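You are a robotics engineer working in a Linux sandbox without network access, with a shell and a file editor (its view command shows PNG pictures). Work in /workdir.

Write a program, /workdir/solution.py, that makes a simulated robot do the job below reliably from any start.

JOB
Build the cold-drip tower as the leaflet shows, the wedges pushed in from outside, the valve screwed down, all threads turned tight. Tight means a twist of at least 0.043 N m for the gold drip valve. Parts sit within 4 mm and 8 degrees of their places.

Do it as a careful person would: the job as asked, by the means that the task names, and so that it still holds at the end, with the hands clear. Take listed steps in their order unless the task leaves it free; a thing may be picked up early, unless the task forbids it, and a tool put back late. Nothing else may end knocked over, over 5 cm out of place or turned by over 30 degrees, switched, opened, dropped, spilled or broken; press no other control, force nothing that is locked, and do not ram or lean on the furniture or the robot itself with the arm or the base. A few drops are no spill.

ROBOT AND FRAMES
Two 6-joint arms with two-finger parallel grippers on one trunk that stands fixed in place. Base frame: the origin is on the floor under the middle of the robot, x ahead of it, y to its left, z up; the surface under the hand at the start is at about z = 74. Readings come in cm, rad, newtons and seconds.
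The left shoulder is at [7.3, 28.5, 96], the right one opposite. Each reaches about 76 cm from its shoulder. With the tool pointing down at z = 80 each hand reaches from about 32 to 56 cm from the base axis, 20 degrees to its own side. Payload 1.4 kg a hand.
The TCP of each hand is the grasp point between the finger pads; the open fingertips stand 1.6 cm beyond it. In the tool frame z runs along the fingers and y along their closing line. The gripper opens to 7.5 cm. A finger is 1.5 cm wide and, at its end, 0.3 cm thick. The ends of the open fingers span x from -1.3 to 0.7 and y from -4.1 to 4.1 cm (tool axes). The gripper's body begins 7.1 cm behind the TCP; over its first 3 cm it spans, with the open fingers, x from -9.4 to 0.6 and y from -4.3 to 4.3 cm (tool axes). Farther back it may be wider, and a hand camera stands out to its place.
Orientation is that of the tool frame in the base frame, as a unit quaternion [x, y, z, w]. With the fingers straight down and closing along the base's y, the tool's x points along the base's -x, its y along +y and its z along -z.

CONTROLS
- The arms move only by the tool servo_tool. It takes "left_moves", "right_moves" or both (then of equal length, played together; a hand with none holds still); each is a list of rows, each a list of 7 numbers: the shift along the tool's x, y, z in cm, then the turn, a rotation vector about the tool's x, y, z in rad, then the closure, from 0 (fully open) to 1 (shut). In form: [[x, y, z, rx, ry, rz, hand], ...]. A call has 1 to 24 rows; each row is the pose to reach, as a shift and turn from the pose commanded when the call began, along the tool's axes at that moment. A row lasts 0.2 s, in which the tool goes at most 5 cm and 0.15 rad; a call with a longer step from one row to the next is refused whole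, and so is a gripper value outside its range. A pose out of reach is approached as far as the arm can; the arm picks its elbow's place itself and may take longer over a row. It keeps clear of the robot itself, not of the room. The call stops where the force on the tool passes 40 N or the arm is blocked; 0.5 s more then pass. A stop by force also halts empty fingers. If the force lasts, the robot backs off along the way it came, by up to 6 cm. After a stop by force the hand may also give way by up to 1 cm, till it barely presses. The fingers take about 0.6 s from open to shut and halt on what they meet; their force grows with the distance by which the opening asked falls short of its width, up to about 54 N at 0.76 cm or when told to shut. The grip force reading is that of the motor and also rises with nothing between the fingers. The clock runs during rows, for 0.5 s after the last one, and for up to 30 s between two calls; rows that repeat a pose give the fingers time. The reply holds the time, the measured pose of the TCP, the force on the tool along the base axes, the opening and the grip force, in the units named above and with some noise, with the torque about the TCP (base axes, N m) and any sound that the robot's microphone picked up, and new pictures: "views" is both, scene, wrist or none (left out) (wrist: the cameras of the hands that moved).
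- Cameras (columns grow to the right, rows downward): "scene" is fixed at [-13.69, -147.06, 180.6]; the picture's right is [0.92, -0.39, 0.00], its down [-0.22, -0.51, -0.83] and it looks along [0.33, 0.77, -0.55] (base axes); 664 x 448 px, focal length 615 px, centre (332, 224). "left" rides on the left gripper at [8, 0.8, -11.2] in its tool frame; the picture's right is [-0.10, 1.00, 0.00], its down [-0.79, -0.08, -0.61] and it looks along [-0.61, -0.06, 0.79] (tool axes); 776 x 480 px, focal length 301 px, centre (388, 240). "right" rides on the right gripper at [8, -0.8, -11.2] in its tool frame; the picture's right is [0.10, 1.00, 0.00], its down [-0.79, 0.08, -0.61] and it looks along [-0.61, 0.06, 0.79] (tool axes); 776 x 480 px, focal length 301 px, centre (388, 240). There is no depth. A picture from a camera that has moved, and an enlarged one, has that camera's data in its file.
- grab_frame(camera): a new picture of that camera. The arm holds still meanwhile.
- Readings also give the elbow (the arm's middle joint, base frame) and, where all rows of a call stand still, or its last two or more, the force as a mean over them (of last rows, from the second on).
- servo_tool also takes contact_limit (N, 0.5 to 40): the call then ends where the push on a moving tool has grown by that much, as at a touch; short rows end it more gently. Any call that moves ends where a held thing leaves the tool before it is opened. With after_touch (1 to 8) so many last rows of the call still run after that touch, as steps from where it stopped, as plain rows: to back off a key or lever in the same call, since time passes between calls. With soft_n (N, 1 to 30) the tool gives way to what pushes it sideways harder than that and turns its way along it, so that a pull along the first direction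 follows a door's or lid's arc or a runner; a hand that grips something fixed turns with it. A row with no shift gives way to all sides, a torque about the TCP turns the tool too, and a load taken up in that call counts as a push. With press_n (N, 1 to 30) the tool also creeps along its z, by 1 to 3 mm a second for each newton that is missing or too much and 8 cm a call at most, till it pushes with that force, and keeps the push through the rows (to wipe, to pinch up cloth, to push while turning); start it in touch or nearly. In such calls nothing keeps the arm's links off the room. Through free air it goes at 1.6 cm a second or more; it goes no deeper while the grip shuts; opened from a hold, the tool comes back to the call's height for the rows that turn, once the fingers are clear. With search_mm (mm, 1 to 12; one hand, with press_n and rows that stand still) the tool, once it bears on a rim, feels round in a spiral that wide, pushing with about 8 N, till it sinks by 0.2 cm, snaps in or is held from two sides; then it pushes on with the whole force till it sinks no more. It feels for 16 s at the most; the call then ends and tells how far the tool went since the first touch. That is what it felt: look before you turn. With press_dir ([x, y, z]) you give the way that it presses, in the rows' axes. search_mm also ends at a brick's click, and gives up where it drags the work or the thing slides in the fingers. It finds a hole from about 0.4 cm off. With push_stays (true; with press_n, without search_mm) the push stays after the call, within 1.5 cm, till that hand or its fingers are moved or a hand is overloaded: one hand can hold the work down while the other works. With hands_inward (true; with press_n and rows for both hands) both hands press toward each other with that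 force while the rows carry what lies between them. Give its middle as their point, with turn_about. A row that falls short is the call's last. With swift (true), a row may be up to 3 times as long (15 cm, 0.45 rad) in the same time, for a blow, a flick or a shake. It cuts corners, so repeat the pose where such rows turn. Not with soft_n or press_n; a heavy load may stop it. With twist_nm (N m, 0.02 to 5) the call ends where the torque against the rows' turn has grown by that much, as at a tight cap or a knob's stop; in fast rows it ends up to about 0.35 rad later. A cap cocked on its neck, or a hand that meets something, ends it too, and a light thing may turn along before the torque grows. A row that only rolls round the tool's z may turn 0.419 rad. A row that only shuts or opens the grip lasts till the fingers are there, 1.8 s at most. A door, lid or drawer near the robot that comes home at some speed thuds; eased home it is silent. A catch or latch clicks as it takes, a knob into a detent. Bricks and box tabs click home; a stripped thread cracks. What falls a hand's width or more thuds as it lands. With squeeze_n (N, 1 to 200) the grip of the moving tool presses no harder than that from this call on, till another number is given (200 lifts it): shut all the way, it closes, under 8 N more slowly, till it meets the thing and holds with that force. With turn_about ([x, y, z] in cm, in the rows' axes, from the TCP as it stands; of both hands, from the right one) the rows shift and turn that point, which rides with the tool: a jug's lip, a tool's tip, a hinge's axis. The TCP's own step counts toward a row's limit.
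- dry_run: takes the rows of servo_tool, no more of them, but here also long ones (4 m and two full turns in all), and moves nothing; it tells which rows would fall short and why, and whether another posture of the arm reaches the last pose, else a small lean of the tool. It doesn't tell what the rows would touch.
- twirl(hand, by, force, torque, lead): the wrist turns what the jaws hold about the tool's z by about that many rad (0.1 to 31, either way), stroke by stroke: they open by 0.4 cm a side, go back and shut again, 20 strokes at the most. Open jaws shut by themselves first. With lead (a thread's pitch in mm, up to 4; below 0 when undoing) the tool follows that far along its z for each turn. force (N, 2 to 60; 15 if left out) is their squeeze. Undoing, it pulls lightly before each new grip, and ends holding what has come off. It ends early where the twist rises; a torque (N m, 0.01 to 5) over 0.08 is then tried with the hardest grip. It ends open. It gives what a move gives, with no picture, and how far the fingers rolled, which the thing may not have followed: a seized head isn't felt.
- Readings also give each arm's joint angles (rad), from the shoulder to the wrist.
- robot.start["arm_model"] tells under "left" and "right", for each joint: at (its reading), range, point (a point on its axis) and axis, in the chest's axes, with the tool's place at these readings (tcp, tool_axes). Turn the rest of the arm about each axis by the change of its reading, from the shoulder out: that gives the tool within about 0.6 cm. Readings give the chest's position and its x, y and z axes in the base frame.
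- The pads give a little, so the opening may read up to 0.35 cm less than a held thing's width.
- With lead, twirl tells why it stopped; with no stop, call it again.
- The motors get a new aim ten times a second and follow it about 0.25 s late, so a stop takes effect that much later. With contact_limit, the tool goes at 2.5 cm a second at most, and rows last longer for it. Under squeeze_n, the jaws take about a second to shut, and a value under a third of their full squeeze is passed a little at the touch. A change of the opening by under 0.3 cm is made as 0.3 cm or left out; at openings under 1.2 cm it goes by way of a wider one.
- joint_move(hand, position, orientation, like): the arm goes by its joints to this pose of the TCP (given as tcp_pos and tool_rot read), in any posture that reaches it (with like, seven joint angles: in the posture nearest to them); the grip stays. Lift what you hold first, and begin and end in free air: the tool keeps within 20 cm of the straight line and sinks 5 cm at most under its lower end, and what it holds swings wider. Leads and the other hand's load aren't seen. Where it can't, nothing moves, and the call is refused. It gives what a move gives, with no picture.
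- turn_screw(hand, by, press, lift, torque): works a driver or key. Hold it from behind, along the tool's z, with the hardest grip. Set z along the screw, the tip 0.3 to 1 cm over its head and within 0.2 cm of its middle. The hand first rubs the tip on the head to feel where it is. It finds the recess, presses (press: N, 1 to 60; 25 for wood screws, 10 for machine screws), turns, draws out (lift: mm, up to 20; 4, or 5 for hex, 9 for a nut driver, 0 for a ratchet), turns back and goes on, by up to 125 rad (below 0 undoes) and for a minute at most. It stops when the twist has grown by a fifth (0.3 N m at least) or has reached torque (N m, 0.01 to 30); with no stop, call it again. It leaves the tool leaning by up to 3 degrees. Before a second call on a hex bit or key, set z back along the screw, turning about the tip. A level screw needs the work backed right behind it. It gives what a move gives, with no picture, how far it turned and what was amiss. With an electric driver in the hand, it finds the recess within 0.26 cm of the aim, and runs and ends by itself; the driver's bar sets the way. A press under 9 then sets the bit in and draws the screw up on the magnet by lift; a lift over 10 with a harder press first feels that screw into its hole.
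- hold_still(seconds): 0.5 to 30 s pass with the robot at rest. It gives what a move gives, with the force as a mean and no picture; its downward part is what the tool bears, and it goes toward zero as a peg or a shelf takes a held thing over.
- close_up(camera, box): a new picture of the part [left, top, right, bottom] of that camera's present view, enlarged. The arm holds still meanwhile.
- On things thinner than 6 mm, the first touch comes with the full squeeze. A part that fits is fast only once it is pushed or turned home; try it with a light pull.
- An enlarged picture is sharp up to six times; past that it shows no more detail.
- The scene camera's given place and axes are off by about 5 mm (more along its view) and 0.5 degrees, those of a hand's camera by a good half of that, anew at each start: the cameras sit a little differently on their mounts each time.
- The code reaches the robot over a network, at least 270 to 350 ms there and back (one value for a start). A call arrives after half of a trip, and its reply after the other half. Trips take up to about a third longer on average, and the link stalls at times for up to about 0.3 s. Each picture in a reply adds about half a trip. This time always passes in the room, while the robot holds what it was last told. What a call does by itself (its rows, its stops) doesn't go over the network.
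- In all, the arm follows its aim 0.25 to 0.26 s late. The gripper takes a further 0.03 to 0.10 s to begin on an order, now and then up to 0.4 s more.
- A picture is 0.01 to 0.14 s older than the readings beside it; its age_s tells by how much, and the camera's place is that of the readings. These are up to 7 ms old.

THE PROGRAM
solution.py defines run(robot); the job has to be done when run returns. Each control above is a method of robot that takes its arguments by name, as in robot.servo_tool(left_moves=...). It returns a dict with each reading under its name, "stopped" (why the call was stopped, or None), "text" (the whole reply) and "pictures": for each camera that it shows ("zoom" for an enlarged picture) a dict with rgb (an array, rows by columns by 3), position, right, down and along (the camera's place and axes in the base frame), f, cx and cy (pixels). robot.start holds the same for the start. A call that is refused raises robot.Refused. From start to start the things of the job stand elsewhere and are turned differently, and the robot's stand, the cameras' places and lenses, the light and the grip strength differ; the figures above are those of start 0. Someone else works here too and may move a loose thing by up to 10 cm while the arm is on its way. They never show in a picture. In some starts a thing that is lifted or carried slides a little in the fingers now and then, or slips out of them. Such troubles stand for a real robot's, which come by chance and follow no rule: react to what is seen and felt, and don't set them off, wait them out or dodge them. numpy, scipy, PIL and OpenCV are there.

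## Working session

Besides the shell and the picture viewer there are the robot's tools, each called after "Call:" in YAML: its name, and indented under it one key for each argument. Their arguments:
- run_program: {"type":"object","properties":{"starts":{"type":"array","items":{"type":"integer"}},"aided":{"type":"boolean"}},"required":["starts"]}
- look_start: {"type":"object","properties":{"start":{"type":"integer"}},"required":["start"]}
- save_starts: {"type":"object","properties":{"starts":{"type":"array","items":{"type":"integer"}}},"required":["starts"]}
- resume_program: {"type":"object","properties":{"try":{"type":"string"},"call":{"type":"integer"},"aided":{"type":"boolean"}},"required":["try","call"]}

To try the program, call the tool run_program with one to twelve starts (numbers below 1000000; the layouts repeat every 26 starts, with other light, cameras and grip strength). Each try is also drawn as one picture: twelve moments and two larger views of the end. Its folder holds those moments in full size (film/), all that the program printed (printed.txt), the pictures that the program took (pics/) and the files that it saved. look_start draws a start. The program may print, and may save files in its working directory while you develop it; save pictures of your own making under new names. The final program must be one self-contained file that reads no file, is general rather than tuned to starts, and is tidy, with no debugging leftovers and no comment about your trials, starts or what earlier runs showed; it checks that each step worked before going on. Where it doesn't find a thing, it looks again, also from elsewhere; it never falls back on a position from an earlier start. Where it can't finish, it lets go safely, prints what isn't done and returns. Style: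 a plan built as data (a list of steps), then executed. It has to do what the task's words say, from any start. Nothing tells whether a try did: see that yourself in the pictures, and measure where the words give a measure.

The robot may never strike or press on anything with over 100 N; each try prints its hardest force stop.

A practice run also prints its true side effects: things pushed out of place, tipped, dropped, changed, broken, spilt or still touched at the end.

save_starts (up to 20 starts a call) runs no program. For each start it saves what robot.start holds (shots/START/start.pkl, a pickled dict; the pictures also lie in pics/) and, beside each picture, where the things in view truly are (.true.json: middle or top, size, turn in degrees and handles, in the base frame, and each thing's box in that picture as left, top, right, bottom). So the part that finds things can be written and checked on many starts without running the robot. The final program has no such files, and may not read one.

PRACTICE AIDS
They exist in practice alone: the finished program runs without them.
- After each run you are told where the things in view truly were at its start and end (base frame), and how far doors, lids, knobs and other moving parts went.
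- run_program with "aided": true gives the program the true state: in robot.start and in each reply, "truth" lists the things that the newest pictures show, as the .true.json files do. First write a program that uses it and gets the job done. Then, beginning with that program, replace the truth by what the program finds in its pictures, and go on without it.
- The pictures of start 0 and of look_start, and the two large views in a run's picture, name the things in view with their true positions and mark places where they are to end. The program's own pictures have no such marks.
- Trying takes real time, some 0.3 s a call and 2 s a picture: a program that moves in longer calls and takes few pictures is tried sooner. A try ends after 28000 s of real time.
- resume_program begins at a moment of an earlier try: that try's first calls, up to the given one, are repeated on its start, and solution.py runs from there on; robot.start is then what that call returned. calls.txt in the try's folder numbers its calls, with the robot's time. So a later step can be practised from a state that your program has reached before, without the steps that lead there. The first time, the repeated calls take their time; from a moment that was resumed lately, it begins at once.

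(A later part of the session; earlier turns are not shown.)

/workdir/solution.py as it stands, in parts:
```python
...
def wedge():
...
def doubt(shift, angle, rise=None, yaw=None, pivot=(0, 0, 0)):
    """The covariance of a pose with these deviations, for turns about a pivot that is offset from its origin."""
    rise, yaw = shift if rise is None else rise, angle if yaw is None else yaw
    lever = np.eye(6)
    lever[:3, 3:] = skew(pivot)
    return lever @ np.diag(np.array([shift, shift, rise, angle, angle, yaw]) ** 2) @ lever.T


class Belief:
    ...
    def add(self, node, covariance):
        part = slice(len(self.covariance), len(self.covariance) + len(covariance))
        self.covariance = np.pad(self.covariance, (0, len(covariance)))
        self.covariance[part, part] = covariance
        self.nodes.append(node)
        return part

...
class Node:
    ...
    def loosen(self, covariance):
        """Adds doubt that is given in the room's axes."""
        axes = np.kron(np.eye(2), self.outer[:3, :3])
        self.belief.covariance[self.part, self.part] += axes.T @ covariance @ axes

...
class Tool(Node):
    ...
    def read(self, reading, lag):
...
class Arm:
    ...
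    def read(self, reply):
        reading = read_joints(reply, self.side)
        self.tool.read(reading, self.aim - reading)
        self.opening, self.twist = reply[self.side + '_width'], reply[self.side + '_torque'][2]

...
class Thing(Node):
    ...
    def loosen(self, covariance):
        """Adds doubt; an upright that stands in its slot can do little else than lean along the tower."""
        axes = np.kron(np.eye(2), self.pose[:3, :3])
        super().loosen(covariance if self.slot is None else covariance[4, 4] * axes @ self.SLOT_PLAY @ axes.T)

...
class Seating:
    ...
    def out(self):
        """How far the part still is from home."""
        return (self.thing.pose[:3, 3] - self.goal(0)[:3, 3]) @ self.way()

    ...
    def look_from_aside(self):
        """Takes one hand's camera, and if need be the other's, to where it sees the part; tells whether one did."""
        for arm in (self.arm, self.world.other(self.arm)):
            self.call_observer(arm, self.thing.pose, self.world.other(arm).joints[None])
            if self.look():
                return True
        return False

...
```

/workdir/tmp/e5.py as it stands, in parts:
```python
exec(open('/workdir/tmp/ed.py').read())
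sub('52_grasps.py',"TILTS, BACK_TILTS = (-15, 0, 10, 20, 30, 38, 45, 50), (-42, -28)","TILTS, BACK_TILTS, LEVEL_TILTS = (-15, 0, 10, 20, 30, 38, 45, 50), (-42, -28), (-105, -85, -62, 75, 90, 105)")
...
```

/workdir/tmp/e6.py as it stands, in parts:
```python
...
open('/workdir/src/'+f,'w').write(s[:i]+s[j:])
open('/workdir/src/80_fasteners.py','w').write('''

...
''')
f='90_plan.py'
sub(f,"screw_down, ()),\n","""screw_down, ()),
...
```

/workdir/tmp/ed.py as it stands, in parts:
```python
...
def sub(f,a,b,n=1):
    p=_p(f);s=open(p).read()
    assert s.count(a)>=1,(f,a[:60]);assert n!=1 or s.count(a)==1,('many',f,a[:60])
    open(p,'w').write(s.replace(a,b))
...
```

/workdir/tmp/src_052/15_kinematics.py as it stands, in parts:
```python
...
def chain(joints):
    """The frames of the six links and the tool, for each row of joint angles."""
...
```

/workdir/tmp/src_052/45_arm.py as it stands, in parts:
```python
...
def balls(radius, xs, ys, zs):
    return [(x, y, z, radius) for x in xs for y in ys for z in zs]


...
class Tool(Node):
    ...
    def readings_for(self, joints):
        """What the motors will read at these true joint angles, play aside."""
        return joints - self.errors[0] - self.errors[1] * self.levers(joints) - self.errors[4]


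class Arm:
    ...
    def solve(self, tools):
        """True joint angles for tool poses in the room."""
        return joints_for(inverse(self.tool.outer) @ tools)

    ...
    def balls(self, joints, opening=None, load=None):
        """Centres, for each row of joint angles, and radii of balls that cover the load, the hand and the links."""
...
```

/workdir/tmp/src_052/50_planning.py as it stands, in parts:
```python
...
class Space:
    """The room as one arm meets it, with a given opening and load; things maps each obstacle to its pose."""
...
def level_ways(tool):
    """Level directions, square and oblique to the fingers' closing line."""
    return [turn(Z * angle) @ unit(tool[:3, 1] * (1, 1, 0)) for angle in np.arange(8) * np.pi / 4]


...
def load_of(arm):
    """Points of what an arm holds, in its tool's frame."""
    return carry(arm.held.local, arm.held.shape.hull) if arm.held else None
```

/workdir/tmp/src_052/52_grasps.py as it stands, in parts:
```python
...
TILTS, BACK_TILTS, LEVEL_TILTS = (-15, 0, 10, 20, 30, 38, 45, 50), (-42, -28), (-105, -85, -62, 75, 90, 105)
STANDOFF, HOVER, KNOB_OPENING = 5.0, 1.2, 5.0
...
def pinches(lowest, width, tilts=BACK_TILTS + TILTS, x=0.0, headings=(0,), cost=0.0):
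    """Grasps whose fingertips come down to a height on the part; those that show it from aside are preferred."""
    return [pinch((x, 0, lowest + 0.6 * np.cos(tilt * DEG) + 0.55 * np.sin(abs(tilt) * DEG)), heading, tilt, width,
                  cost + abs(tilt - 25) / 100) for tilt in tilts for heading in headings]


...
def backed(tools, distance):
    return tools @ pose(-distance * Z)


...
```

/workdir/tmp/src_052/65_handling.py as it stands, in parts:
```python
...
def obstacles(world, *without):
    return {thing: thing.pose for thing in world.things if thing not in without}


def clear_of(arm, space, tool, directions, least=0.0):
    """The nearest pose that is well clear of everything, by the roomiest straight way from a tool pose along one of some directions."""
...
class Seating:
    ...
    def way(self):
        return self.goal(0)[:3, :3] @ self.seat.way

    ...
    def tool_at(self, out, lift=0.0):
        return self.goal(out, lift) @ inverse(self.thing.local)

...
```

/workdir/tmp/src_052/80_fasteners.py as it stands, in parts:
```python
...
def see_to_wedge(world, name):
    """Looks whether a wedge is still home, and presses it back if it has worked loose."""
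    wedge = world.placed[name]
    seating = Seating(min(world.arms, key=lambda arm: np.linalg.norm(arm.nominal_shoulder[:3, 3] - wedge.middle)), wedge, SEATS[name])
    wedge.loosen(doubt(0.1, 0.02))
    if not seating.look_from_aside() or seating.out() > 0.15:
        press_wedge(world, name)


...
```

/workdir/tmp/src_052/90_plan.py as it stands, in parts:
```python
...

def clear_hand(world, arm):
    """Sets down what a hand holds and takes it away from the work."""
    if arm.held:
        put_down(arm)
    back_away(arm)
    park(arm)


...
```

```bash
cd /workdir && for s in 109 112 113 121; do echo "== $s"; sed -n '/STEP dish/,/STEP short shelf/p' runs/052_start$s/log.txt | awk '/PLACE (dish|carafe|collar)/{p=1} /SNAP/{p=0} p' | grep -B2 -A3 "DROP" | cut -c12-150; done | head -90; grep -n "Seat(" src/52_grasps.py; sed -n '/^SHAPES/,/^}/p' src/20_shapes.py
```

```text
== 109
   steer r dish z3.74 [ 0.5 -2.6 -0.4] [-9  2 -3] x0.9 F [-0.1, 1.2, 3.2] w 5.69 :sta78 r:bas87 r:dis95 l:bas95 l:dis89 r:bas88 r:dis95 l:b
   steer r dish z2.29 [0.8 1.2 1.2] [ 2 -2 -5] x0.8 F [-0.9, -0.3, 2.1] w 5.69  r:bas93 r:dis94 l:bas89 l:dis84
   DROP dish True gate 0.45 out 0.18 [0.3 0.7]  l:dis74 r:bas92 r:dis71 l:bas86 l:dis60
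   check [ 0.3  1.1  0.2 -0.9  0.4 -9.2] :bas66 r:dis99 l:bas98 l:dis76
 PLACE carafe
   cams [[35.0, -13.0, 106.0], [10.0, 15.0, 96.0]]

   steer r carafe z4.32 [-3.   3.5 -8.6] [ 4 -8 -1] x5.8 F [0.5, -1.2, 1.6] w 4.94  r:dis79 r:car74 l:dis86 l:car31! l:car85
   steer r carafe z3.58 [ 0.3 -0.3 -1.2] [-5  2 -5] x0.6 F [1.3, -0.4, 2.1] w 4.94  r:dis47! r:dis49! r:car72 l:dis85 l:car81
   DROP carafe False gate 1.1 out 0.96 [3.5 0.8] :dis49! r:dis53! r:car76 l:dis76 l:car81
   steer r carafe z3.04 [3.  1.8 4.1] [ 13 -10 -25] x2.1 F [-0.3, -0.2, -3.7] w 4.94  r:dis47! r:dis47! r:car77 l:dis82 l:car80
   steer r carafe z3.10 [1.1 1.6 3.4] [ 11 -16 -58] x1.7 F [1.4, 1.5, -4.6] w 4.94  r:dis50 r:car74 l:dis80 l:car76
   steer r carafe z3.23 [ 1.2 -0.4  1.8] [  7  -5 -58] x1.0 F [3.2, 2.7, -2.6] w 4.94  r:dis45! r:dis66 r:car77 l:dis80 l:car78
   DROP carafe True gate 1.1 out 0.79 [1.5 0.1] :dis44! r:dis49! r:car70 l:dis73 l:car82
   steer r carafe z1.87 [ 1.3 -0.9  0.5] [-7 -8 -1] x0.8 F [-5.9, -5.1, 1.1] w 4.94  r:dis51 r:car73 l:dis77 l:car68
   check [ 0.6 -0.5 -0.1 -1.3 -2.  -1.2] :dis72 r:car71 l:dis82 l:car73
 PLACE collar

   steer r collar z8.51 [ 0.9 -0.1  0.2] [ 1 -1  0] x1.2 F [0.4, 0.1, 1.2] w 4.59  r:car96 r:col85 l:car77 l:col66
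   steer r collar z8.49 [-0.2 -0.4  0.4] [  0  -4 -18] x0.8 F [1.2, 0.6, 2.2] w 4.59  r:car97 r:col86 l:car76 l:col68
   DROP collar True gate 0.8 out 0.33 [0.7 0.6]  r:car89 r:col87 l:car79 l:col60
   steer r collar z7.37 [ 0.4  0.2 -0.1] [  6  -9 -19] x0.2 F [1.2, 0.0, 2.3] w 4.59  r:car82 r:col86 l:car69 l:col67
   check [  0.7   0.2   0.1   1.   -1.8 -18.8] :car81 r:col96 l:car65 l:col68
== 112
   steer r dish z3.67 [1.6 2.1 0.1] [  0 -11   4] x0.7 F [-0.5, 0.8, 2.9] w 5.64 :wed- r:bas95 r:dis92 l:bas89 l:dis100 r:bas79 r:dis83 l:b
   steer r dish z2.39 [ 0.2  0.6 -0.2] [ 7 -8  1] x0.8 F [1.1, 0.7, 3.0] w 5.64  r:bas96 r:dis86 l:bas76 l:dis71
   DROP dish True gate 0.45 out 0.07 [1.2 0.7]  r:bas88 r:dis92 l:bas72 l:dis82
   check [ 0.9  1.3 -0.  -0.6 -2.   0.4] bas69 r:dis100 l:bas80 l:dis83
 PLACE carafe
   cams [[40.0, -2.0, 97.0], [31.0, 26.0, 92.0]]
   steer r carafe z4.52 [2.  1.5 2. ] [16 -7  3] x0.7 F [1.0, -1.4, 1.5] w 4.82 l:sta- r:dis96 r:car92 l:dis75 l:car71 r:dis96 r:car92 l:di
   steer r carafe z3.32 [ 1.4 -0.1  1. ] [  6 -10  -3] x0.9 F [-1.1, 1.5, 2.6] w 4.82  r:dis92 r:car92 l:dis62 l:car77
   DROP carafe True gate 1.1 out 0.75 [1.9 1.2]  r:dis92 r:car93 l:dis74 l:car69
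   steer r carafe z1.99 [ 0.   1.5 -0.5] [ 9 -1  3] x1.0 F [-0.8, 0.5, 3.1] w 4.82  r:dis94 r:car92 l:dis88 l:car64
   check [-0.   1.  -0.  -5.1 -2.5  1.4] :dis97 r:car90 l:dis73 l:car84
 PLACE collar

   steer r collar z9.66 [ 0.8 -0.1  1.6] [  5 -11   0] x0.4 F [0.3, 1.3, 2.9] w 4.56  l:sta- r:car93 r:col98 l:car76 l:col64 r:car- r:col89
   steer r collar z8.53 [ 0.2  0.6 -0.2] [ 5 -7  0] x1.0 F [1.1, 0.6, 3.1] w 4.56  r:car- r:col99 l:car68 l:col67
   DROP collar True gate 0.8 out 0.37 [1.  1.8]  r:car- r:col96 l:car67 l:col57
   steer r collar z7.50 [ 0.1  0.8 -1.6] [ 9 -9 -5] x1.6 F [0.0, 0.2, 1.5] w 4.56  r:car- r:col90 l:car75 l:col65
   check [-0.   0.1  0.   8.4  1.4 -6.3] r:car- r:col88 l:car78 l:col58
== 113
   steer l dish z3.62 [ 0.7 -0.3  0.8] [ 3 -3  0] x0.2 F [0.9, 1.0, 3.6] w 5.67 col91 l:bas97 l:dis100 r:bas97 r:dis- l:bas97 l:dis100 r:ba
   steer l dish z2.38 [0.5 0.5 0.2] [-5 -2 -1] x0.6 F [0.1, 0.3, 2.8] w 5.67  l:bas97 l:dis99 r:bas93 r:dis88
   DROP dish False gate 0.45 out 0.39 [0.7 1.3]  r:dis88 l:bas95 l:dis99 r:bas93 r:dis89
   steer l dish z2.27 [ 1.1 -1.   1.4] [-20  -2  -4] x0.7 F [3.0, 0.1, -4.4] w 5.67  l:bas91 l:dis99 r:bas93 r:dis86
   DROP dish True gate 0.45 out 0.16 [ 0.7 -0.8]  l:bas88 l:dis100 r:bas95 r:dis89
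   check [ 0.8 -0.4  0.2 -4.3  0.2  1.4] bas70 l:dis100 r:bas95 r:dis94
 PLACE carafe
   cams [[31.0, -5.0, 103.0], [25.0, 27.0, 101.0]]
   steer r carafe z4.78 [ 0.7 -0.7 -0.7] [-7 -3 -2] x0.2 F [0.3, 1.0, 3.3] w 4.89 :rac100 r:dis93 r:car80 l:dis91 l:car- r:dis78 r:car89 l:
   steer r carafe z3.44 [-0.4 -0.1 -0.2] [ 0 -1  0] x0.3 F [1.2, 0.4, 2.6] w 4.89  r:dis68 r:car89 l:dis83 l:car96
   DROP carafe True gate 1.1 out 0.59 [1.  1.7]  r:dis73 r:car90 l:dis83 l:car97
   steer r carafe z1.93 [0.7 0.6 0.3] [-2  0 11] x0.4 F [1.9, 3.0, 3.5] w 4.89  r:dis70 r:car87 l:dis78 l:car98
   check [ 0.6  0.6  0.  -1.8 -0.3 12.3] :dis95 r:car86 l:dis88 l:car87
 PLACE collar

   steer l collar z8.53 [ 0.4  0.9 -0.4] [  1   4 -15] x1.2 F [-0.1, 0.5, 2.7] w 4.68  l:car93 l:col87 r:car84 r:col67
   steer l collar z8.40 [0.1 0.3 0.9] [ -3   6 -16] x0.9 F [-0.6, 1.4, 1.7] w 4.68  l:car91 l:col90 r:car87 r:col64
   DROP collar True gate 0.8 out 0.3 [ 0.7 -0.7]  l:car96 l:col89 r:car88 r:col59
   steer l collar z7.43 [-0.6  0.4 -1. ] [-10   5  -9] x1.0 F [0.2, -0.9, 1.9] w 4.68  l:car96 l:col86 r:car85 r:col72
   check [-0.1 -0.6  0.2 -6.1 -0.1 -3.2] :car64 l:col89 r:car91 r:col64
== 121
   steer r dish z2.17 [-0.5  1.5  2.1] [ 1  0 -1] x1.7 F [0.7, -0.2, 2.1] w 5.68  r:bas85 r:dis91 l:bas84 l:dis76
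   steer r dish z2.26 [ 0.7 -0.2  1.2] [-17  -6 -18] x0.6 F [6.1, 2.4, -2.6] w 5.68  r:bas86 r:dis91 l:bas83 l:dis82
   DROP dish True gate 0.45 out 0.2 [ 0.4 -0.3]  l:dis81 r:bas90 r:dis92 l:bas85 l:dis76
   check [  0.8  -0.6   0.3  -3.4  -7.5 -15.2] bas98 r:dis100 l:bas85 l:dis85
 PLACE carafe
   cams [[39.0, -7.0, 97.0], [24.0, 16.0, 83.0]]

   steer r carafe z4.61 [ 0.8 -1.4  1.6] [-7 -4  0] x0.5 F [-0.2, -0.2, 2.3] w 4.86  r:dis96 r:car89 l:dis84 l:car94
   steer r carafe z3.37 [ 0.7 -0.4  1. ] [-2 -2 -3] x0.7 F [1.4, 0.0, 2.1] w 4.86  r:dis95 r:car88 l:dis77 l:car97
   DROP carafe True gate 1.1 out 0.89 [1.4 0.3]  r:dis96 r:car84 l:dis79 l:car75
   steer r carafe z2.00 [ 0.6 -0.2 -0.1] [-2 -1  1] x0.4 F [0.0, -0.4, 2.4] w 4.86  r:dis95 r:car88 l:dis76 l:car84
   check [ 0.9 -1.7 -0.  -1.8  5.3  3.6] :dis96 r:car73 l:dis73 l:car87
 PLACE collar

   steer r collar z8.51 [ 1.5 -1.2  0.6] [ -5 -10  -3] x1.9 F [-0.6, -0.3, 2.9] w 4.7  r:car84 r:col65 l:car84 l:col51
   steer r collar z8.57 [0.5 0.1 0. ] [-3 -4  2] x0.6 F [-1.0, -0.5, 1.1] w 4.7  r:car85 r:col66 l:car85 l:col61
   DROP collar True gate 0.8 out 0.38 [0.9 0.7]  r:car81 r:col68 l:car83 l:col67
   steer r collar z7.51 [-0.3 -0.1 -1.2] [-3  3 -7] x1.2 F [-0.3, 1.4, 2.1] w 4.7  r:car90 r:col69 l:car88 l:col55
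   check [-0.8 -0.3 -0.2 -6.9  0.8 -9.4] :car70 r:col76 l:car87 l:col66
96:    return Seat('the table', kind, (), where, ((0.3, 0.4),), where[2, :3])
190:    Seat('first upright', 'upright', ('base',), pose((-SLOT_AT, 0, 0.4)), ((1.6, 0.07),)),
191:    Seat('second upright', 'upright', ('base',), pose((SLOT_AT, 0, 0.4)), ((1.6, 0.07),)),
192:    Seat('dish', 'dish', ('base',), pose(1.55 * Z), ((0.45, 0.09),)),
193:    Seat('carafe', 'carafe', ('dish',), pose(0.4 * Z), ((1.1, 0.12),)),
194:    Seat('collar', 'collar', ('carafe',), pose(5.4 * Z), ((0.8, 0.07),)),
195:    Seat('short shelf', 'short shelf', UPRIGHTS, pose(LOWER_SHOULDER * Z), ((12.6, 0.09), (9.5, 0.1))),
196:    Seat('brewing glass', 'brewing glass', ('short shelf',), pose(-1.4 * Z), ((2.6, 0.15),)),
197:    Seat('basket', 'basket', ('brewing glass',), pose(1.46 * Z), ((3.84, 0.25), (1.04, 0.12))),
198:    Seat('spreader', 'spreader', ('basket',), pose(4.05 * Z), ((0.65, 0.12),)),
199:    Seat('long shelf', 'long shelf', UPRIGHTS, pose(UPPER_SHOULDER * Z), ((3.1, 0.09),)),
200:    Seat('first wedge', 'wedge', ('long shelf', 'first upright'), flat_pose(-0.6, 0, 0, 1.28), ((2.4, 0.07),), -X, 1.0),
201:    Seat('second wedge', 'wedge', ('long shelf', 'second upright'), flat_pose(0.6, 0, np.pi, 1.28), ((2.4, 0.07),), -X, 1.0),
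202:    Seat('blue glass', 'blue glass', ('long shelf',), pose(-1.4 * Z), ((2.6, 0.15),)),
203:    Seat('lid', 'lid', ('blue glass',), pose(6.78 * Z), ((0.72, 0.06),)),
204:    Seat('valve', 'valve', ('lid',), pose(-5.18 * Z), ((6.95, 0.1),), Z, 0.25),
SHAPES = {
    'base': board(10.5, 5.5, 2.0, 1.565, 0.35, 3.02, 1.55),
    'upright': upright(),
    'short shelf': board(9.0, 2.9, 1.2, 1.865, 0, 2.18, 0),
    'long shelf': board(10.5, 2.9, 1.2, 1.165, 0, 2.18, 0),
    'wedge': wedge(),
    'dish': turned([(0, 0), (2.8, 0), (2.9, 0.1), (2.9, 1.48), (2.74, 1.48), (2.66, 0.4), (0, 0.4)], (3, 4, 5)),
    'carafe': turned([(0, 0), (2.26, 0), (2.5, 0.29), (2.5, 4.06), (2.27, 4.54), (1.98, 5.14), (1.7, 5.44), (1.7, 6.2), (1.44, 6.2),
                      (1.44, 5.44), (2.3, 4.0), (2.3, 0.4), (0, 0.4)], (7, 8), clear=True),
    'collar': turned([(1.0, 0), (1.3, 0), (1.35, 0.8), (2.4, 0.86), (2.4, 1.9), (2.3, 1.9), (0.98, 1.1)], (4, 6)),
    'brewing glass': turned(glass(5.3), (1, 3, 5, 6, 8, 9), clear=True),
    'basket': turned([(0, 0), (1.6, 0), (1.6, 2.8), (2.2, 2.8), (2.45, 3.1), (2.45, 3.84), (2.8, 3.84), (2.8, 4.7), (2.76, 4.7),
                      (2.76, 4.05), (2.3, 4.05), (2.38, 3.3), (1.51, 2.91), (1.51, 0.3), (0, 0.3)], (7, 10, 11, 12, 13)),
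    'spreader': turned([(0, 0), (2.45, 0), (2.45, 0.3), (0.6, 0.3), (0.6, 0.8), (0.78, 0.9), (0.78, 1.8), (0.55, 2.0), (0, 2.0)], (2,)),
    'blue glass': turned(glass(7.5), (1, 3, 5, 6), clear=True),
    'lid': turned([(0.48, 0), (2.45, 0), (2.47, 0.72), (2.8, 0.72), (2.8, 1.63), (2.68, 1.75), (0.54, 1.75), (0.48, 1.65)], (4, 6)),
    'valve': turned([(0, 0), (0.15, 0), (0.3, 0.74), (0.3, 7.0), (0.87, 7.0), (0.87, 7.6), (1.3, 7.6), (1.3, 8.72), (0.9, 8.9), (0, 8.9)],
                    (4, 6, 7)),
    'rack': Shape([box(-7.5, 7.5, 4.0, 0, 1.95)], lines=box_lines(-7.5, 7.5, 4.0, 0, 1.95)),
    'rest': shelf_rest(),
    'leaflet': Shape([box(0, 0.3, 21.0, 0, 29.7)], lines=loop([(0, -21.0, 0), (0, 21.0, 0), (0, 21.0, 29.7), (0, -21.0, 29.7)])),
    'stand': Shape([box(-2.8, 2.8, 2.8, 0, 0.9), box(-1.29, 1.29, 1.29, 0.9, 8.15)], rings=[(0.4, 8.15)],
                   lines=box_lines(-2.8, 2.8, 2.8, 0, 0.9) + box_lines(-1.29, 1.29, 1.29, 0.9, 8.15)),
}
```

```bash
cd /workdir && python3 - <<'E'
exec(open('/workdir/tmp/ed.py').read())
sub('80_fasteners.py',"""    wedge.loosen(doubt(0.1, 0.02))
    if not seating.look_from_aside() or seating.out() > 0.15:""","""    wedge.loosen(doubt(0.25, 0.02, rise=0.05))
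    if not seating.look_from_aside() or seating.out() > 0.07:""")
E
./build.sh && cat build.sh && wc solution.py && awk '{ if (length($0)>140) print FILENAME": "FNR": "length($0) }' solution.py; python3 -m pyflakes solution.py 2>&1 | head; python3 - <<'E'
import ast,re,collections
s=open('/workdir/solution.py').read();t=ast.parse(s)
words=collections.Counter(re.findall(r'[A-Za-z_]\w*',s))
names=set()
for n in ast.walk(t):
    if isinstance(n,(ast.FunctionDef,ast.ClassDef)): names.add(n.name)
    if isinstance(n,ast.Attribute) and isinstance(n.ctx,ast.Store): names.add(n.attr)
for n in t.body:
    if isinstance(n,ast.Assign):
        for x in ast.walk(n):
            if isinstance(x,ast.Name) and isinstance(x.ctx,ast.Store): names.add(x.id)
    if isinstance(n,(ast.Import,ast.ImportFrom)):
        for a in n.names: names.add((a.asname or a.name).split('.')[0])
loads={x.id for x in ast.walk(t) if isinstance(x,ast.Name) and isinstance(x.ctx,ast.Load)}|{x.attr for x in ast.walk(t) if isinstance(x,ast.Attribute) and isinstance(x.ctx,ast.Load)}
print('unused',sorted(n for n in names if n not in loads))
for f in ast.walk(t):
    if isinstance(f,ast.FunctionDef):
        L={x.id for x in ast.walk(f) if isinstance(x,ast.Name) and isinstance(x.ctx,ast.Load)}
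        S={x.id for x in ast.walk(f) if isinstance(x,ast.Name) and isinstance(x.ctx,ast.Store)}|{a.arg for a in f.args.args}
        u=S-L-{'_','self'}
        if u: print(f.name,u)
c=collections.Counter(n.name for n in t.body if isinstance(n,(ast.FunctionDef,ast.ClassDef)));print([k for k,v in c.items() if v>1])
E
grep -n "#" solution.py | cut -c1-170; grep -n "print(\|open(" solution.py; sed -n 1,25p solution.py
```

```text
#!/bin/bash
# usage: build.sh [extra files appended]
cd /workdir && cat src/*.py "$@" > solution.py && python3 -m py_compile solution.py
  3012  19867 161099 solution.py
solution.py: 564: 145
solution.py: 623: 143
solution.py: 893: 141
solution.py: 1208: 141
solution.py: 1370: 143
solution.py: 2362: 144
solution.py: 2363: 143
solution.py: 2693: 148
python3.13: No module named pyflakes
unused ['__doc__', 'labels', 'run']
clear_hand {'world'}
[]
25:# ---------------------------------------------------------------- geometry
116:# ---------------------------------------------------------------- kinematics of an arm, from its shoulder
170:# ---------------------------------------------------------------- models of the things
381:# ---------------------------------------------------------------- fitting a model to a picture
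603:# ---------------------------------------------------------------- finding things on the table
618:# The lean in degrees and the height of things as they lie.
747:# ---------------------------------------------------------------- what is known, and how well
854:# ---------------------------------------------------------------- an arm
1164:# ---------------------------------------------------------------- keeping clear
1309:# ---------------------------------------------------------------- ways to hold the parts, and their seats
1514:# ---------------------------------------------------------------- watching the table
1850:# ---------------------------------------------------------------- moving about
1969:# ---------------------------------------------------------------- picking and placing
2497:# ---------------------------------------------------------------- choosing where to build
2622:# ---------------------------------------------------------------- drawing in what cannot be taken
2739:# ---------------------------------------------------------------- the steps
2875:# ---------------------------------------------------------------- the wedges and the valve
2952:# ---------------------------------------------------------------- the plan
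2565:def footprint(kind, yaw):
2572:    half, axes = np.ptp(footprint(kind, 0.0), axis=0) / 2, turn(Z * yaw)[:2, :2]
2590:        corners = spots[:, None] + footprint('base', yaw)
2608:        inner = spots[world.within(spots[:, None] + footprint(kind, yaw), -0.5)]
2994:            print(f'{step.name}: {trouble}')
3012:        print('Not done:', ', '.join(step.name for step in PLAN[done:]))
"""Builds the cold-drip tower of the leaflet with two soft arms.

Every part has an edge model that is fitted to the pictures of the hand cameras.  The fits calibrate
the arms, find the parts and steer each part into its seat.  Lengths are in cm and angles in rad.
"""
import contextlib
import itertools
from collections import namedtuple
from functools import cached_property, lru_cache

import cv2
import numpy as np
from scipy.linalg import block_diag
from scipy.spatial import cKDTree
from scipy.spatial.distance import cdist
from scipy.spatial.transform import Rotation

cv2.setNumThreads(1)

TABLE = 74.0
X, Y, Z = np.eye(3)
DEG = np.pi / 180


# ---------------------------------------------------------------- geometry
```

```bash
cd /workdir && grep -n "labels\|__doc__" src/*.py | cut -c1-200; for f in src/*.py; do awk '{ if (length($0)>140) print FILENAME":"FNR": "$0 }' $f; done; grep -n "TABLE" src/*.py | cut -c1-150 | head -40
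```

```text
src/20_shapes.py:24:        self.labels = np.concatenate([np.full(len(p), i) for i, p in enumerate(points)])
src/30_vision.py:6:Fit.__doc__ = """A fitted pose and how well the picture fixes it; the part of the edges in sight that was found,
src/35_finding.py:6:Kind.__doc__ = "How many there are, what they look made of, and how often they look the same in a full turn."
src/52_grasps.py:6:Grasp.__doc__ = """The tool's pose in a part's frame, the part's width there, a penalty, and how much wider the fingers open.
src/52_grasps.py:77:Seat.__doc__ = """A part's place: its pose in the frames of the parts it sits on, and the way out of it.  Each gate is a
src/70_site.py:7:Rehearsal.__doc__ = "What building at a site costs, the parts to put aside first, and each kind's costs at its seat."
src/72_dragging.py:8:Rake.__doc__ = """A point of a part, how far behind it a corner of the shut fingers may be set, how far behind it that touches,
src/30_vision.py:186:             contrast = np.sqrt(np.maximum((xx - yy) * np.float32(np.cos(2 * a)) + xy * np.float32(2 * np.sin(2 * a)) - 0.7 * (xx + yy), 0) / 0.3)
src/35_finding.py:23: LEAST_SUPPORT = {'base': 0.65, 'long shelf': 0.68, 'short shelf': 0.68, 'rack': 0.6, 'blue glass': 0.42, 'brewing glass': 0.42, 'carafe': 0.42,
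src/45_arm.py:42:               3: np.array(balls(3.6, [0], [0], [-3.0]) + balls(2.2, [4.8], [0], [-3.4]) + balls(2.0, [5.2, 8.1], [-1.2, 1.2], [-8.6, -6.1]))}
src/50_planning.py:47:             as_read = arm.nominal_shoulder @ chain(arm.tool.readings_for(joints))[:, 6] @ np.linalg.inv(arm.tool.outer @ chain(joints)[:, 6])
src/52_grasps.py:64:     'basket': pinches(3.9, 5.6, BACK_TILTS + TILTS + (60,)) + pinches(3.7, 5.6, LEVEL_TILTS, cost=4.0) + flange_pinches((-2.75, 0, 4.25), 0.9),
src/65_handling.py:396:         start = clear_of(arm, Space(arm, obstacles(world, thing), load=load_of(arm)), hover, [Z, self.way(), -hover[:3, 2], *level_ways(hover)])
src/65_handling.py:397:         postures = arm.solve(np.array([start, backed(self.tool_at(seat.short), STANDOFF), self.tool_at(seat.short), self.tool_at(self.mouth)]))
src/72_dragging.py:74:             options = [(cost + strain + 2 * (setback + tool[2, 2]), arm, tool, way) for tool, strain in zip(tools, strains) if strain < most_strain]
src/10_geometry.py:20:TABLE = 74.0
src/10_geometry.py:61:def flat_pose(x, y, yaw=0.0, z=TABLE):
src/35_finding.py:17:TABLE_LOW, TABLE_HIGH = np.array([15, -80]), np.array([88, 66])
src/35_finding.py:31:    return pose((*((x, y) - (rotation @ SHAPES[kind].middle)[:2]), TABLE + height), rotation)
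src/35_finding.py:123:    xs, ys = np.mgrid[TABLE_LOW[0]:TABLE_HIGH[0]:step, TABLE_LOW[1]:TABLE_HIGH[1]:step]
src/50_planning.py:24:        gaps = np.minimum(centres[..., 2] - TABLE - radii, enough)
src/50_planning.py:55:        return (centres[..., 2] - radii).min(1) - TABLE
src/52_grasps.py:95:    where[2, 3] = TABLE if kind in SHELVES else where[2, 3]
src/55_world.py:333:            spots = whole.on_level(pixels, TABLE)[:, :2]
src/55_world.py:334:            useful = ((spots > TABLE_LOW) & (spots < TABLE_HIGH)).all(1) & whole.shows(pixels, 0)
src/60_hands.py:91:    raised = [thing for thing in world.things if thing.kind.endswith('shelf') and thing.pose[2, 3] > TABLE + 0.4]
src/70_site.py:28:    return thing.kind in GRASPS and thing.kind not in ('upright', 'valve') and thing.pose[2, 3] < TABLE + 0.3
src/70_site.py:101:            crowding = 0.3 * np.exp(-np.maximum(gaps - 0.6 * np.minimum(points[:, 2] - TABLE, 8), 0).min(1) / 2.5)
src/75_jobs.py:40:    seats = [seat._replace(local=shifted(seat.local, max(TABLE + 0.2 - tip, 0) * Z)) for seat, tip in zip(seats, tips)]
```

```bash
cd /workdir && sed -n 18,28p src/20_shapes.py; sed -n 180,190p src/30_vision.py; sed -n 23,25p src/35_finding.py; sed -n 38,43p src/45_arm.py; sed -n 44,50p src/50_planning.py; sed -n 70,78p src/72_dragging.py; grep -n "labels" tmp/*.py exp/h.py | head -3
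```

```text
            tangents.append(np.tile(unit(b - a), (count, 1)))
        for radius, height in rings:
            a = np.linspace(0, 2 * np.pi, int(2 * np.pi * radius / self.SPACING), endpoint=False)
            points.append(np.column_stack([radius * np.cos(a), radius * np.sin(a), 0 * a + height]))
            tangents.append(np.column_stack([-np.sin(a), np.cos(a), 0 * a]))
        self.points, self.tangents = np.vstack(points), np.vstack(tangents)
        self.labels = np.concatenate([np.full(len(p), i) for i, p in enumerate(points)])
        self.walls = np.hstack([self.profile, np.roll(self.profile, -1, axis=0)])
        self.walls = self.walls[self.walls[:, 0] + self.walls[:, 2] > 0]
        low, high = self.points.min(0), self.points.max(0)
        if self.round:
    if key not in view.levels:
        image = view.level(scale)
        gx, gy = cv2.Sobel(image, cv2.CV_32F, 1, 0) / 8, cv2.Sobel(image, cv2.CV_32F, 0, 1) / 8
        xx, xy, yy = (cv2.GaussianBlur(cv2.transform(p, np.full((1, 3), 1 / 3)), (0, 0), 0.7) for p in (gx * gx, gx * gy, gy * gy))
        maps = []
        for a in np.arange(8) * np.pi / 8:
            contrast = np.sqrt(np.maximum((xx - yy) * np.float32(np.cos(2 * a)) + xy * np.float32(2 * np.sin(2 * a)) - 0.7 * (xx + yy), 0) / 0.3)
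            maps.append(cv2.GaussianBlur(contrast / (contrast + 2), (0, 0), 0.8))
        view.levels[key] = (np.array(maps) * 255).astype(np.uint8)
    return view.levels[key]

LEAST_SUPPORT = {'base': 0.65, 'long shelf': 0.68, 'short shelf': 0.68, 'rack': 0.6, 'blue glass': 0.42, 'brewing glass': 0.42, 'carafe': 0.42,
                 'leaflet': 0.66, 'basket': 0.5, 'wedge': 0.5, 'valve': 0.5, 'spreader': 0.5}

                      + balls(0.7, np.linspace(-1, 6.5, 8), [0], [-12.3])
                      + balls(2.0, [8.4], [0], [-12.0]))
LINK_BALLS = {1: np.array(balls(4.2, [0], [0], np.linspace(0, 26.4, 6))),
              2: np.array(balls(3.8, np.linspace(4, 24.5, 6), [0], [6.0])),
              3: np.array(balls(3.6, [0], [0], [-3.0]) + balls(2.2, [4.8], [0], [-3.4]) + balls(2.0, [5.2, 8.1], [-1.2, 1.2], [-8.6, -6.1]))}

        rows = near.any(1)
        if rows.any():
            joints = np.reshape(joints, (-1, 6))[rows]
            as_read = arm.nominal_shoulder @ chain(arm.tool.readings_for(joints))[:, 6] @ np.linalg.inv(arm.tool.outer @ chain(joints)[:, 6])
            points = points[rows] @ as_read[:, :3, :3].swapaxes(1, 2) + as_read[:, None, :3, 3]
            result[near] = TRUNK.distance(points[near[rows]]) - TRUNK_GUARD
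        return result
    for (cost, shift), setback, arm in itertools.product(sorted(shifts, key=lambda option: option[0]), rake.setbacks, world.arms):
        if cost + 2 * setback < best[0]:
            way = shift + unit(shift) * (setback - rake.touch)
            tools, strains = raking_poses(arm, thing, things, carry(thing.pose, rake.point) - setback * unit(shift), way)
            options = [(cost + strain + 2 * (setback + tool[2, 2]), arm, tool, way) for tool, strain in zip(tools, strains) if strain < most_strain]
            best = min([best] + options, key=lambda option: option[0])
    return best[1:]


tmp/sol_031.py:189:        self.labels = np.concatenate([np.full(len(p), i) for i, p in enumerate(points)])
tmp/sol_032.py:190:        self.labels = np.concatenate([np.full(len(p), i) for i, p in enumerate(points)])
tmp/sol_033.py:190:        self.labels = np.concatenate([np.full(len(p), i) for i, p in enumerate(points)])
```

```bash
cd /workdir && python3 - <<'E'
exec(open('/workdir/tmp/ed.py').read())
sub('20_shapes.py',"        self.labels = np.concatenate([np.full(len(p), i) for i, p in enumerate(points)])\n","")
sub('30_vision.py',"""            contrast = np.sqrt(np.maximum((xx - yy) * np.float32(np.cos(2 * a)) + xy * np.float32(2 * np.sin(2 * a)) - 0.7 * (xx + yy), 0) / 0.3)
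""","""            aligned = (xx - yy) * np.float32(np.cos(2 * a)) + xy * np.float32(2 * np.sin(2 * a))
            contrast = np.sqrt(np.maximum(aligned - 0.7 * (xx + yy), 0) / 0.3)
""")
sub('35_finding.py',"""'blue glass': 0.42, 'brewing glass': 0.42, 'carafe': 0.42,
                 'leaflet'""","""'blue glass': 0.42, 'brewing glass': 0.42,
                 'carafe': 0.42, 'leaflet'""")
sub('45_arm.py',"""balls(2.2, [4.8], [0], [-3.4]) + balls(2.0""","""balls(2.2, [4.8], [0], [-3.4])
                          + balls(2.0""")
sub('50_planning.py',"""            as_read = arm.nominal_shoulder @ chain(arm.tool.readings_for(joints))[:, 6] @ np.linalg.inv(arm.tool.outer @ chain(joints)[:, 6])
""","""            tools = arm.tool.outer @ chain(joints)[:, 6]
            as_read = arm.nominal_shoulder @ chain(arm.tool.readings_for(joints))[:, 6] @ np.linalg.inv(tools)
""")
sub('52_grasps.py',"""pinches(3.7, 5.6, LEVEL_TILTS, cost=4.0) + flange_pinches""","""pinches(3.7, 5.6, LEVEL_TILTS, cost=4.0)
    + flange_pinches""")
sub('65_handling.py',"""        start = clear_of(arm, Space(arm, obstacles(world, thing), load=load_of(arm)), hover, [Z, self.way(), -hover[:3, 2], *level_ways(hover)])
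        postures = arm.solve(np.array([start, backed(self.tool_at(seat.short), STANDOFF), self.tool_at(seat.short), self.tool_at(self.mouth)]))
""","""        space, home = Space(arm, obstacles(world, thing), load=load_of(arm)), self.tool_at(seat.short)
        start = clear_of(arm, space, hover, [Z, self.way(), -hover[:3, 2], *level_ways(hover)])
        postures = arm.solve(np.array([start, backed(home, STANDOFF), home, self.tool_at(self.mouth)]))
""")
sub('72_dragging.py',"""arm, tool, way) for tool, strain in zip(tools, strains) if""","""arm, tool, way)
                       for tool, strain in zip(tools, strains) if""")
sub('90_plan.py',"def clear_hand(world, arm):","def clear_hand(_, arm):")
E
./build.sh && sed -n 50,72p src/52_grasps.py; cat src/75_jobs.py
```

```text
    'upright': [pinch((0, 0, height), heading, tilt, width, cost + tilt / 100) for heading, width, cost in ((90, 1.2, 0.0), (0, 3.6, 4.0))
                for height, tilt in ((19.5, 10), (19, 25), (17.5, 40), (16, 55), (14, 70), (13, 85))],
    'short shelf': pinches(0.25, 5.8, (0, 4, 8), x=-4.5) + pinches(0.25, 5.8, (20, 35, 45), x=-3.0)
    + pinches(0.3, 5.8, (47, 50), x=-8.3, cost=0.5) + slot_pinches(0.35, 4.42, (10, 22, 35), x=4.32, cost=2.0) + END_PINCHES
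    + roughly(slot_pinches(0.25, 1.15, (-24, -12, 0, 15), x=8.43, cost=5.0)),
    'long shelf': pinches(0.25, 5.8, TILTS[:7]) + pinches(0.25, 5.8, TILTS[1:7], x=-3.5, cost=0.3)
    + slot_pinches(0.45, 4.42, (22,), x=4.32, cost=3.0) + END_PINCHES,
    'wedge': pinches(0.3, 1.6, x=-1.0) + pinches(0.7, 1.6, TILTS[1:7], x=-1.4, headings=(180,), cost=0.6)
    + pinches(1.0, 2.0, TILTS[1:7], x=-1.0, headings=(90, -90), cost=3.0)
    + roughly(pinches(0.9, 2.05, (-42, -28, -14, 0, 20, 38, 50), -1.0, range(0, 360, 20), 5.0)),
    'dish': pinches(0.62, 5.8),
    'carafe': pinches(2.3, 5.0) + long_pinches(2.9, 5.0),
    'collar': pinches(0.7, 4.8),
    'brewing glass': pinches(3.4, 5.6, BACK_TILTS + TILTS + (60,)) + pinches(3.7, 5.6, LEVEL_TILTS, cost=4.0) + long_pinches(3.9, 5.6),
    'basket': pinches(3.9, 5.6, BACK_TILTS + TILTS + (60,)) + pinches(3.7, 5.6, LEVEL_TILTS, cost=4.0)
    + flange_pinches((-2.75, 0, 4.25), 0.9),
    'spreader': pinches(0.65, 1.56),
    'blue glass': pinches(3.2, 5.6, TILTS) + pinches(4.2, 5.6, BACK_TILTS + TILTS + (60,), cost=0.5)
    + pinches(4.7, 5.6, LEVEL_TILTS, cost=4.0) + long_pinches(5.0, 5.6),
    'lid': pinches(0.8, 5.6),
    'valve': [pinch(KNOB * Z, 0, tilt, 2.6) for tilt in (60, 72, 84, 96, 108, 120, 130, -45, -60, -75, -90)],
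}
CLAMPS = pinches(0.95, 3.2, TILTS[1:] + (60,), x=-0.4, headings=(90, -90))


# ---------------------------------------------------------------- the steps

def loose_parts(world, kind):
    """The parts of a kind that are not in their places; looks for them if none is known."""
    for attempt in range(3):
        parts = [thing for thing in world.all(kind) if thing not in world.placed.values()]
        if parts:
            return [thing for thing in parts if thing.certain] or [max(parts, key=lambda thing: thing.credit)]
        look_again(world, kind, attempt)
    raise Trouble(f'the {kind} is not to be seen')


def plan_move(world, thing, seat):
    """The best first move toward a seat, and where it leads: to that seat, or to a stopover for a new grasp."""
    things = obstacles(world, thing)
    taking = [taking_costs(arm, thing, thing.pose, things) for arm in world.arms]
    giving = [giving_costs(arm, seat, world.poses(), things) for arm in world.arms]
    move = best_move(world.arms, thing.kind, taking, giving)
    best, least = (move.cost, move, seat), np.min(taking) + np.min(giving) + STOPOVER_COST
    standing = itertools.islice(stopovers(world, thing.kind, things), 80 * (thing.kind != 'upright'))
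    lying = lying_stopovers(world, thing.kind, things) if is_tipped(thing.kind, thing.pose) else []
    for stopover in itertools.chain(standing, lying):
        if best[0] < least + 2 or least > 3 * TOO_COSTLY:
            break
        there = [taking_costs(arm, thing, stopover.local, things) for arm in world.arms]
        move = best_move(world.arms, thing.kind, taking, there)
        cost = move.cost + best_move(world.arms, thing.kind, there, giving).cost + STOPOVER_COST
        best = min(best, (cost, move, stopover), key=lambda option: option[0])
    return best


def put_down(arm):
    """Sets what an arm holds on a free spot of the table."""
    world, thing = arm.world, arm.held
    hold, things = arm.hold._replace(tool=inverse(thing.local)), obstacles(world, thing)
    seats = [*itertools.islice(stopovers(world, thing.kind, things), 100), *lying_stopovers(world, thing.kind, things)]
    tips = [carry(seat.local @ hold.tool, both_fingers(FINGER_PAD, arm.opening))[:, 2].min() for seat in seats]
    seats = [seat._replace(local=shifted(seat.local, max(TABLE + 0.2 - tip, 0) * Z)) for seat, tip in zip(seats, tips)]
    costs = [giving_costs(arm, seat, {}, things, [hold]).min() + 0.02 * rank + TOO_COSTLY * is_tipped(thing.kind, seat.local)
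             for rank, seat in enumerate(seats)]
    if not seats:
        raise Trouble(f'there is no room for the {thing.kind} on the table')
    place(arm, seats[np.argmin(costs)])


def free_hands(world, kind):
    """Sets down whatever the hands hold that is not of a kind."""
    for arm in world.arms:
        if arm.held and arm.held.kind != kind:
            put_down(arm)


def fetch(world, seat):
    """Picks up a part for a seat; tells the arm, and the seat or the stopover to which it is to bring the part."""
    thing, (cost, move, goal) = min(((thing, plan_move(world, thing, seat)) for thing in loose_parts(world, seat.kind)),
                                    key=lambda option: option[1][0])
    if cost > OUT_OF_REACH and draw_in(world, thing, obstacles(world, thing)):
        cost, move, goal = plan_move(world, thing, seat)
    if cost > bearable_cost(world) + TOO_COSTLY:
        raise Trouble(f'no hand can bring the {seat.kind} to its place')
    pick(thing, move)
    return move.arm, goal


def bring(world, seat):
    """Brings a part of the seat's kind into the seat."""
    free_hands(world, seat.kind)
    for _ in range(4):
        arm, goal = next(((arm, seat) for arm in world.arms if arm.held), None) or fetch(world, seat)
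        try:
            place(arm, goal)
            if goal is seat:
                return
        except Awkward:
            put_down(arm)
    raise Trouble(f'the {seat.kind} cannot be taken in a way that suits its place')


def fit_part(world, name):
    bring(world, SEATS[name])


def put_aside(world, thing, giving):
    """Moves a part to a free spot away from the tower's site, from which it can later go on to its seat."""
    free_hands(world, None)
    things, tower = obstacles(world, thing), {Standin('base', SHAPES['base']): world.site}
    draw_in(world, thing, things)
    taking, options = [taking_costs(arm, thing, thing.pose, things) for arm in world.arms], []
    seats = (seat for seat in stopovers(world, thing.kind, things) if room_at(thing.shape, seat.local, tower) >= 6)
    for seat in itertools.islice(seats, 100):
        there = [taking_costs(arm, thing, seat.local, things) for arm in world.arms]
        move, nearness = best_move(world.arms, thing.kind, taking, there), 20 / np.linalg.norm((seat.local - world.site)[:2, 3])
        options.append((move.cost + move_cost(world.arms, thing.kind, there, giving) + nearness ** 2, move, seat))
    if not options:
        raise Trouble(f'there is no room for the {thing.kind} on the table')
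    _, move, seat = min(options, key=lambda option: option[0])
    if move.cost > 3 * TOO_COSTLY:
        raise Trouble(f'no hand can put the {thing.kind} aside')
    pick(thing, move)
    place(move.arm, seat)


def gather(world):
    """Draws in the parts that lie too far out, or too close to the robot, to be taken."""
    for thing in list(world.things):
        draw_in(world, thing, {}, TOO_COSTLY / 2)


def choose_site(world):
    """Settles where the hands can best build the tower; that may be where the base is."""
    base, = loose_parts(world, 'base')
    loose = obstacles(world, base)
    clearing = clearing_costs(world, loose)
    least, world.site = rehearse(world, base.pose, loose, clearing).cost - STOPOVER_COST, base.pose
    for count, site in enumerate(itertools.islice(sites(world, loose), 50)):
        if count > 15 and least < 33:
            break
        cost = rehearse(world, site, loose, clearing, least).cost
        if cost < least:
            least, world.site = cost, site


def set_base(world):
    """Clears the site and puts the base there."""
    free_hands(world, 'base')
    base, = loose_parts(world, 'base')
    loose = obstacles(world, base)
    rehearsal = rehearse(world, world.site, loose, clearing_costs(world, loose))
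    for thing in rehearsal.aside:
        put_aside(world, thing, rehearsal.giving[thing.kind])
    turned = abs(wrap(yaw_of(world.site) - yaw_of(base.pose), np.pi))
    if base.parent or turned > 0.05 or np.linalg.norm(difference(world.site, base.pose)[:2]) > 0.5:
        bring(world, on_table('base', *world.site[:2, 3], yaw_of(world.site)))
    world.placed['base'], = loose_parts(world, 'base')
```

```bash
cd /workdir && ./build.sh && cp -r src tmp/src_053 && grep -c "harness\|pickle" solution.py
```

```text
0
```

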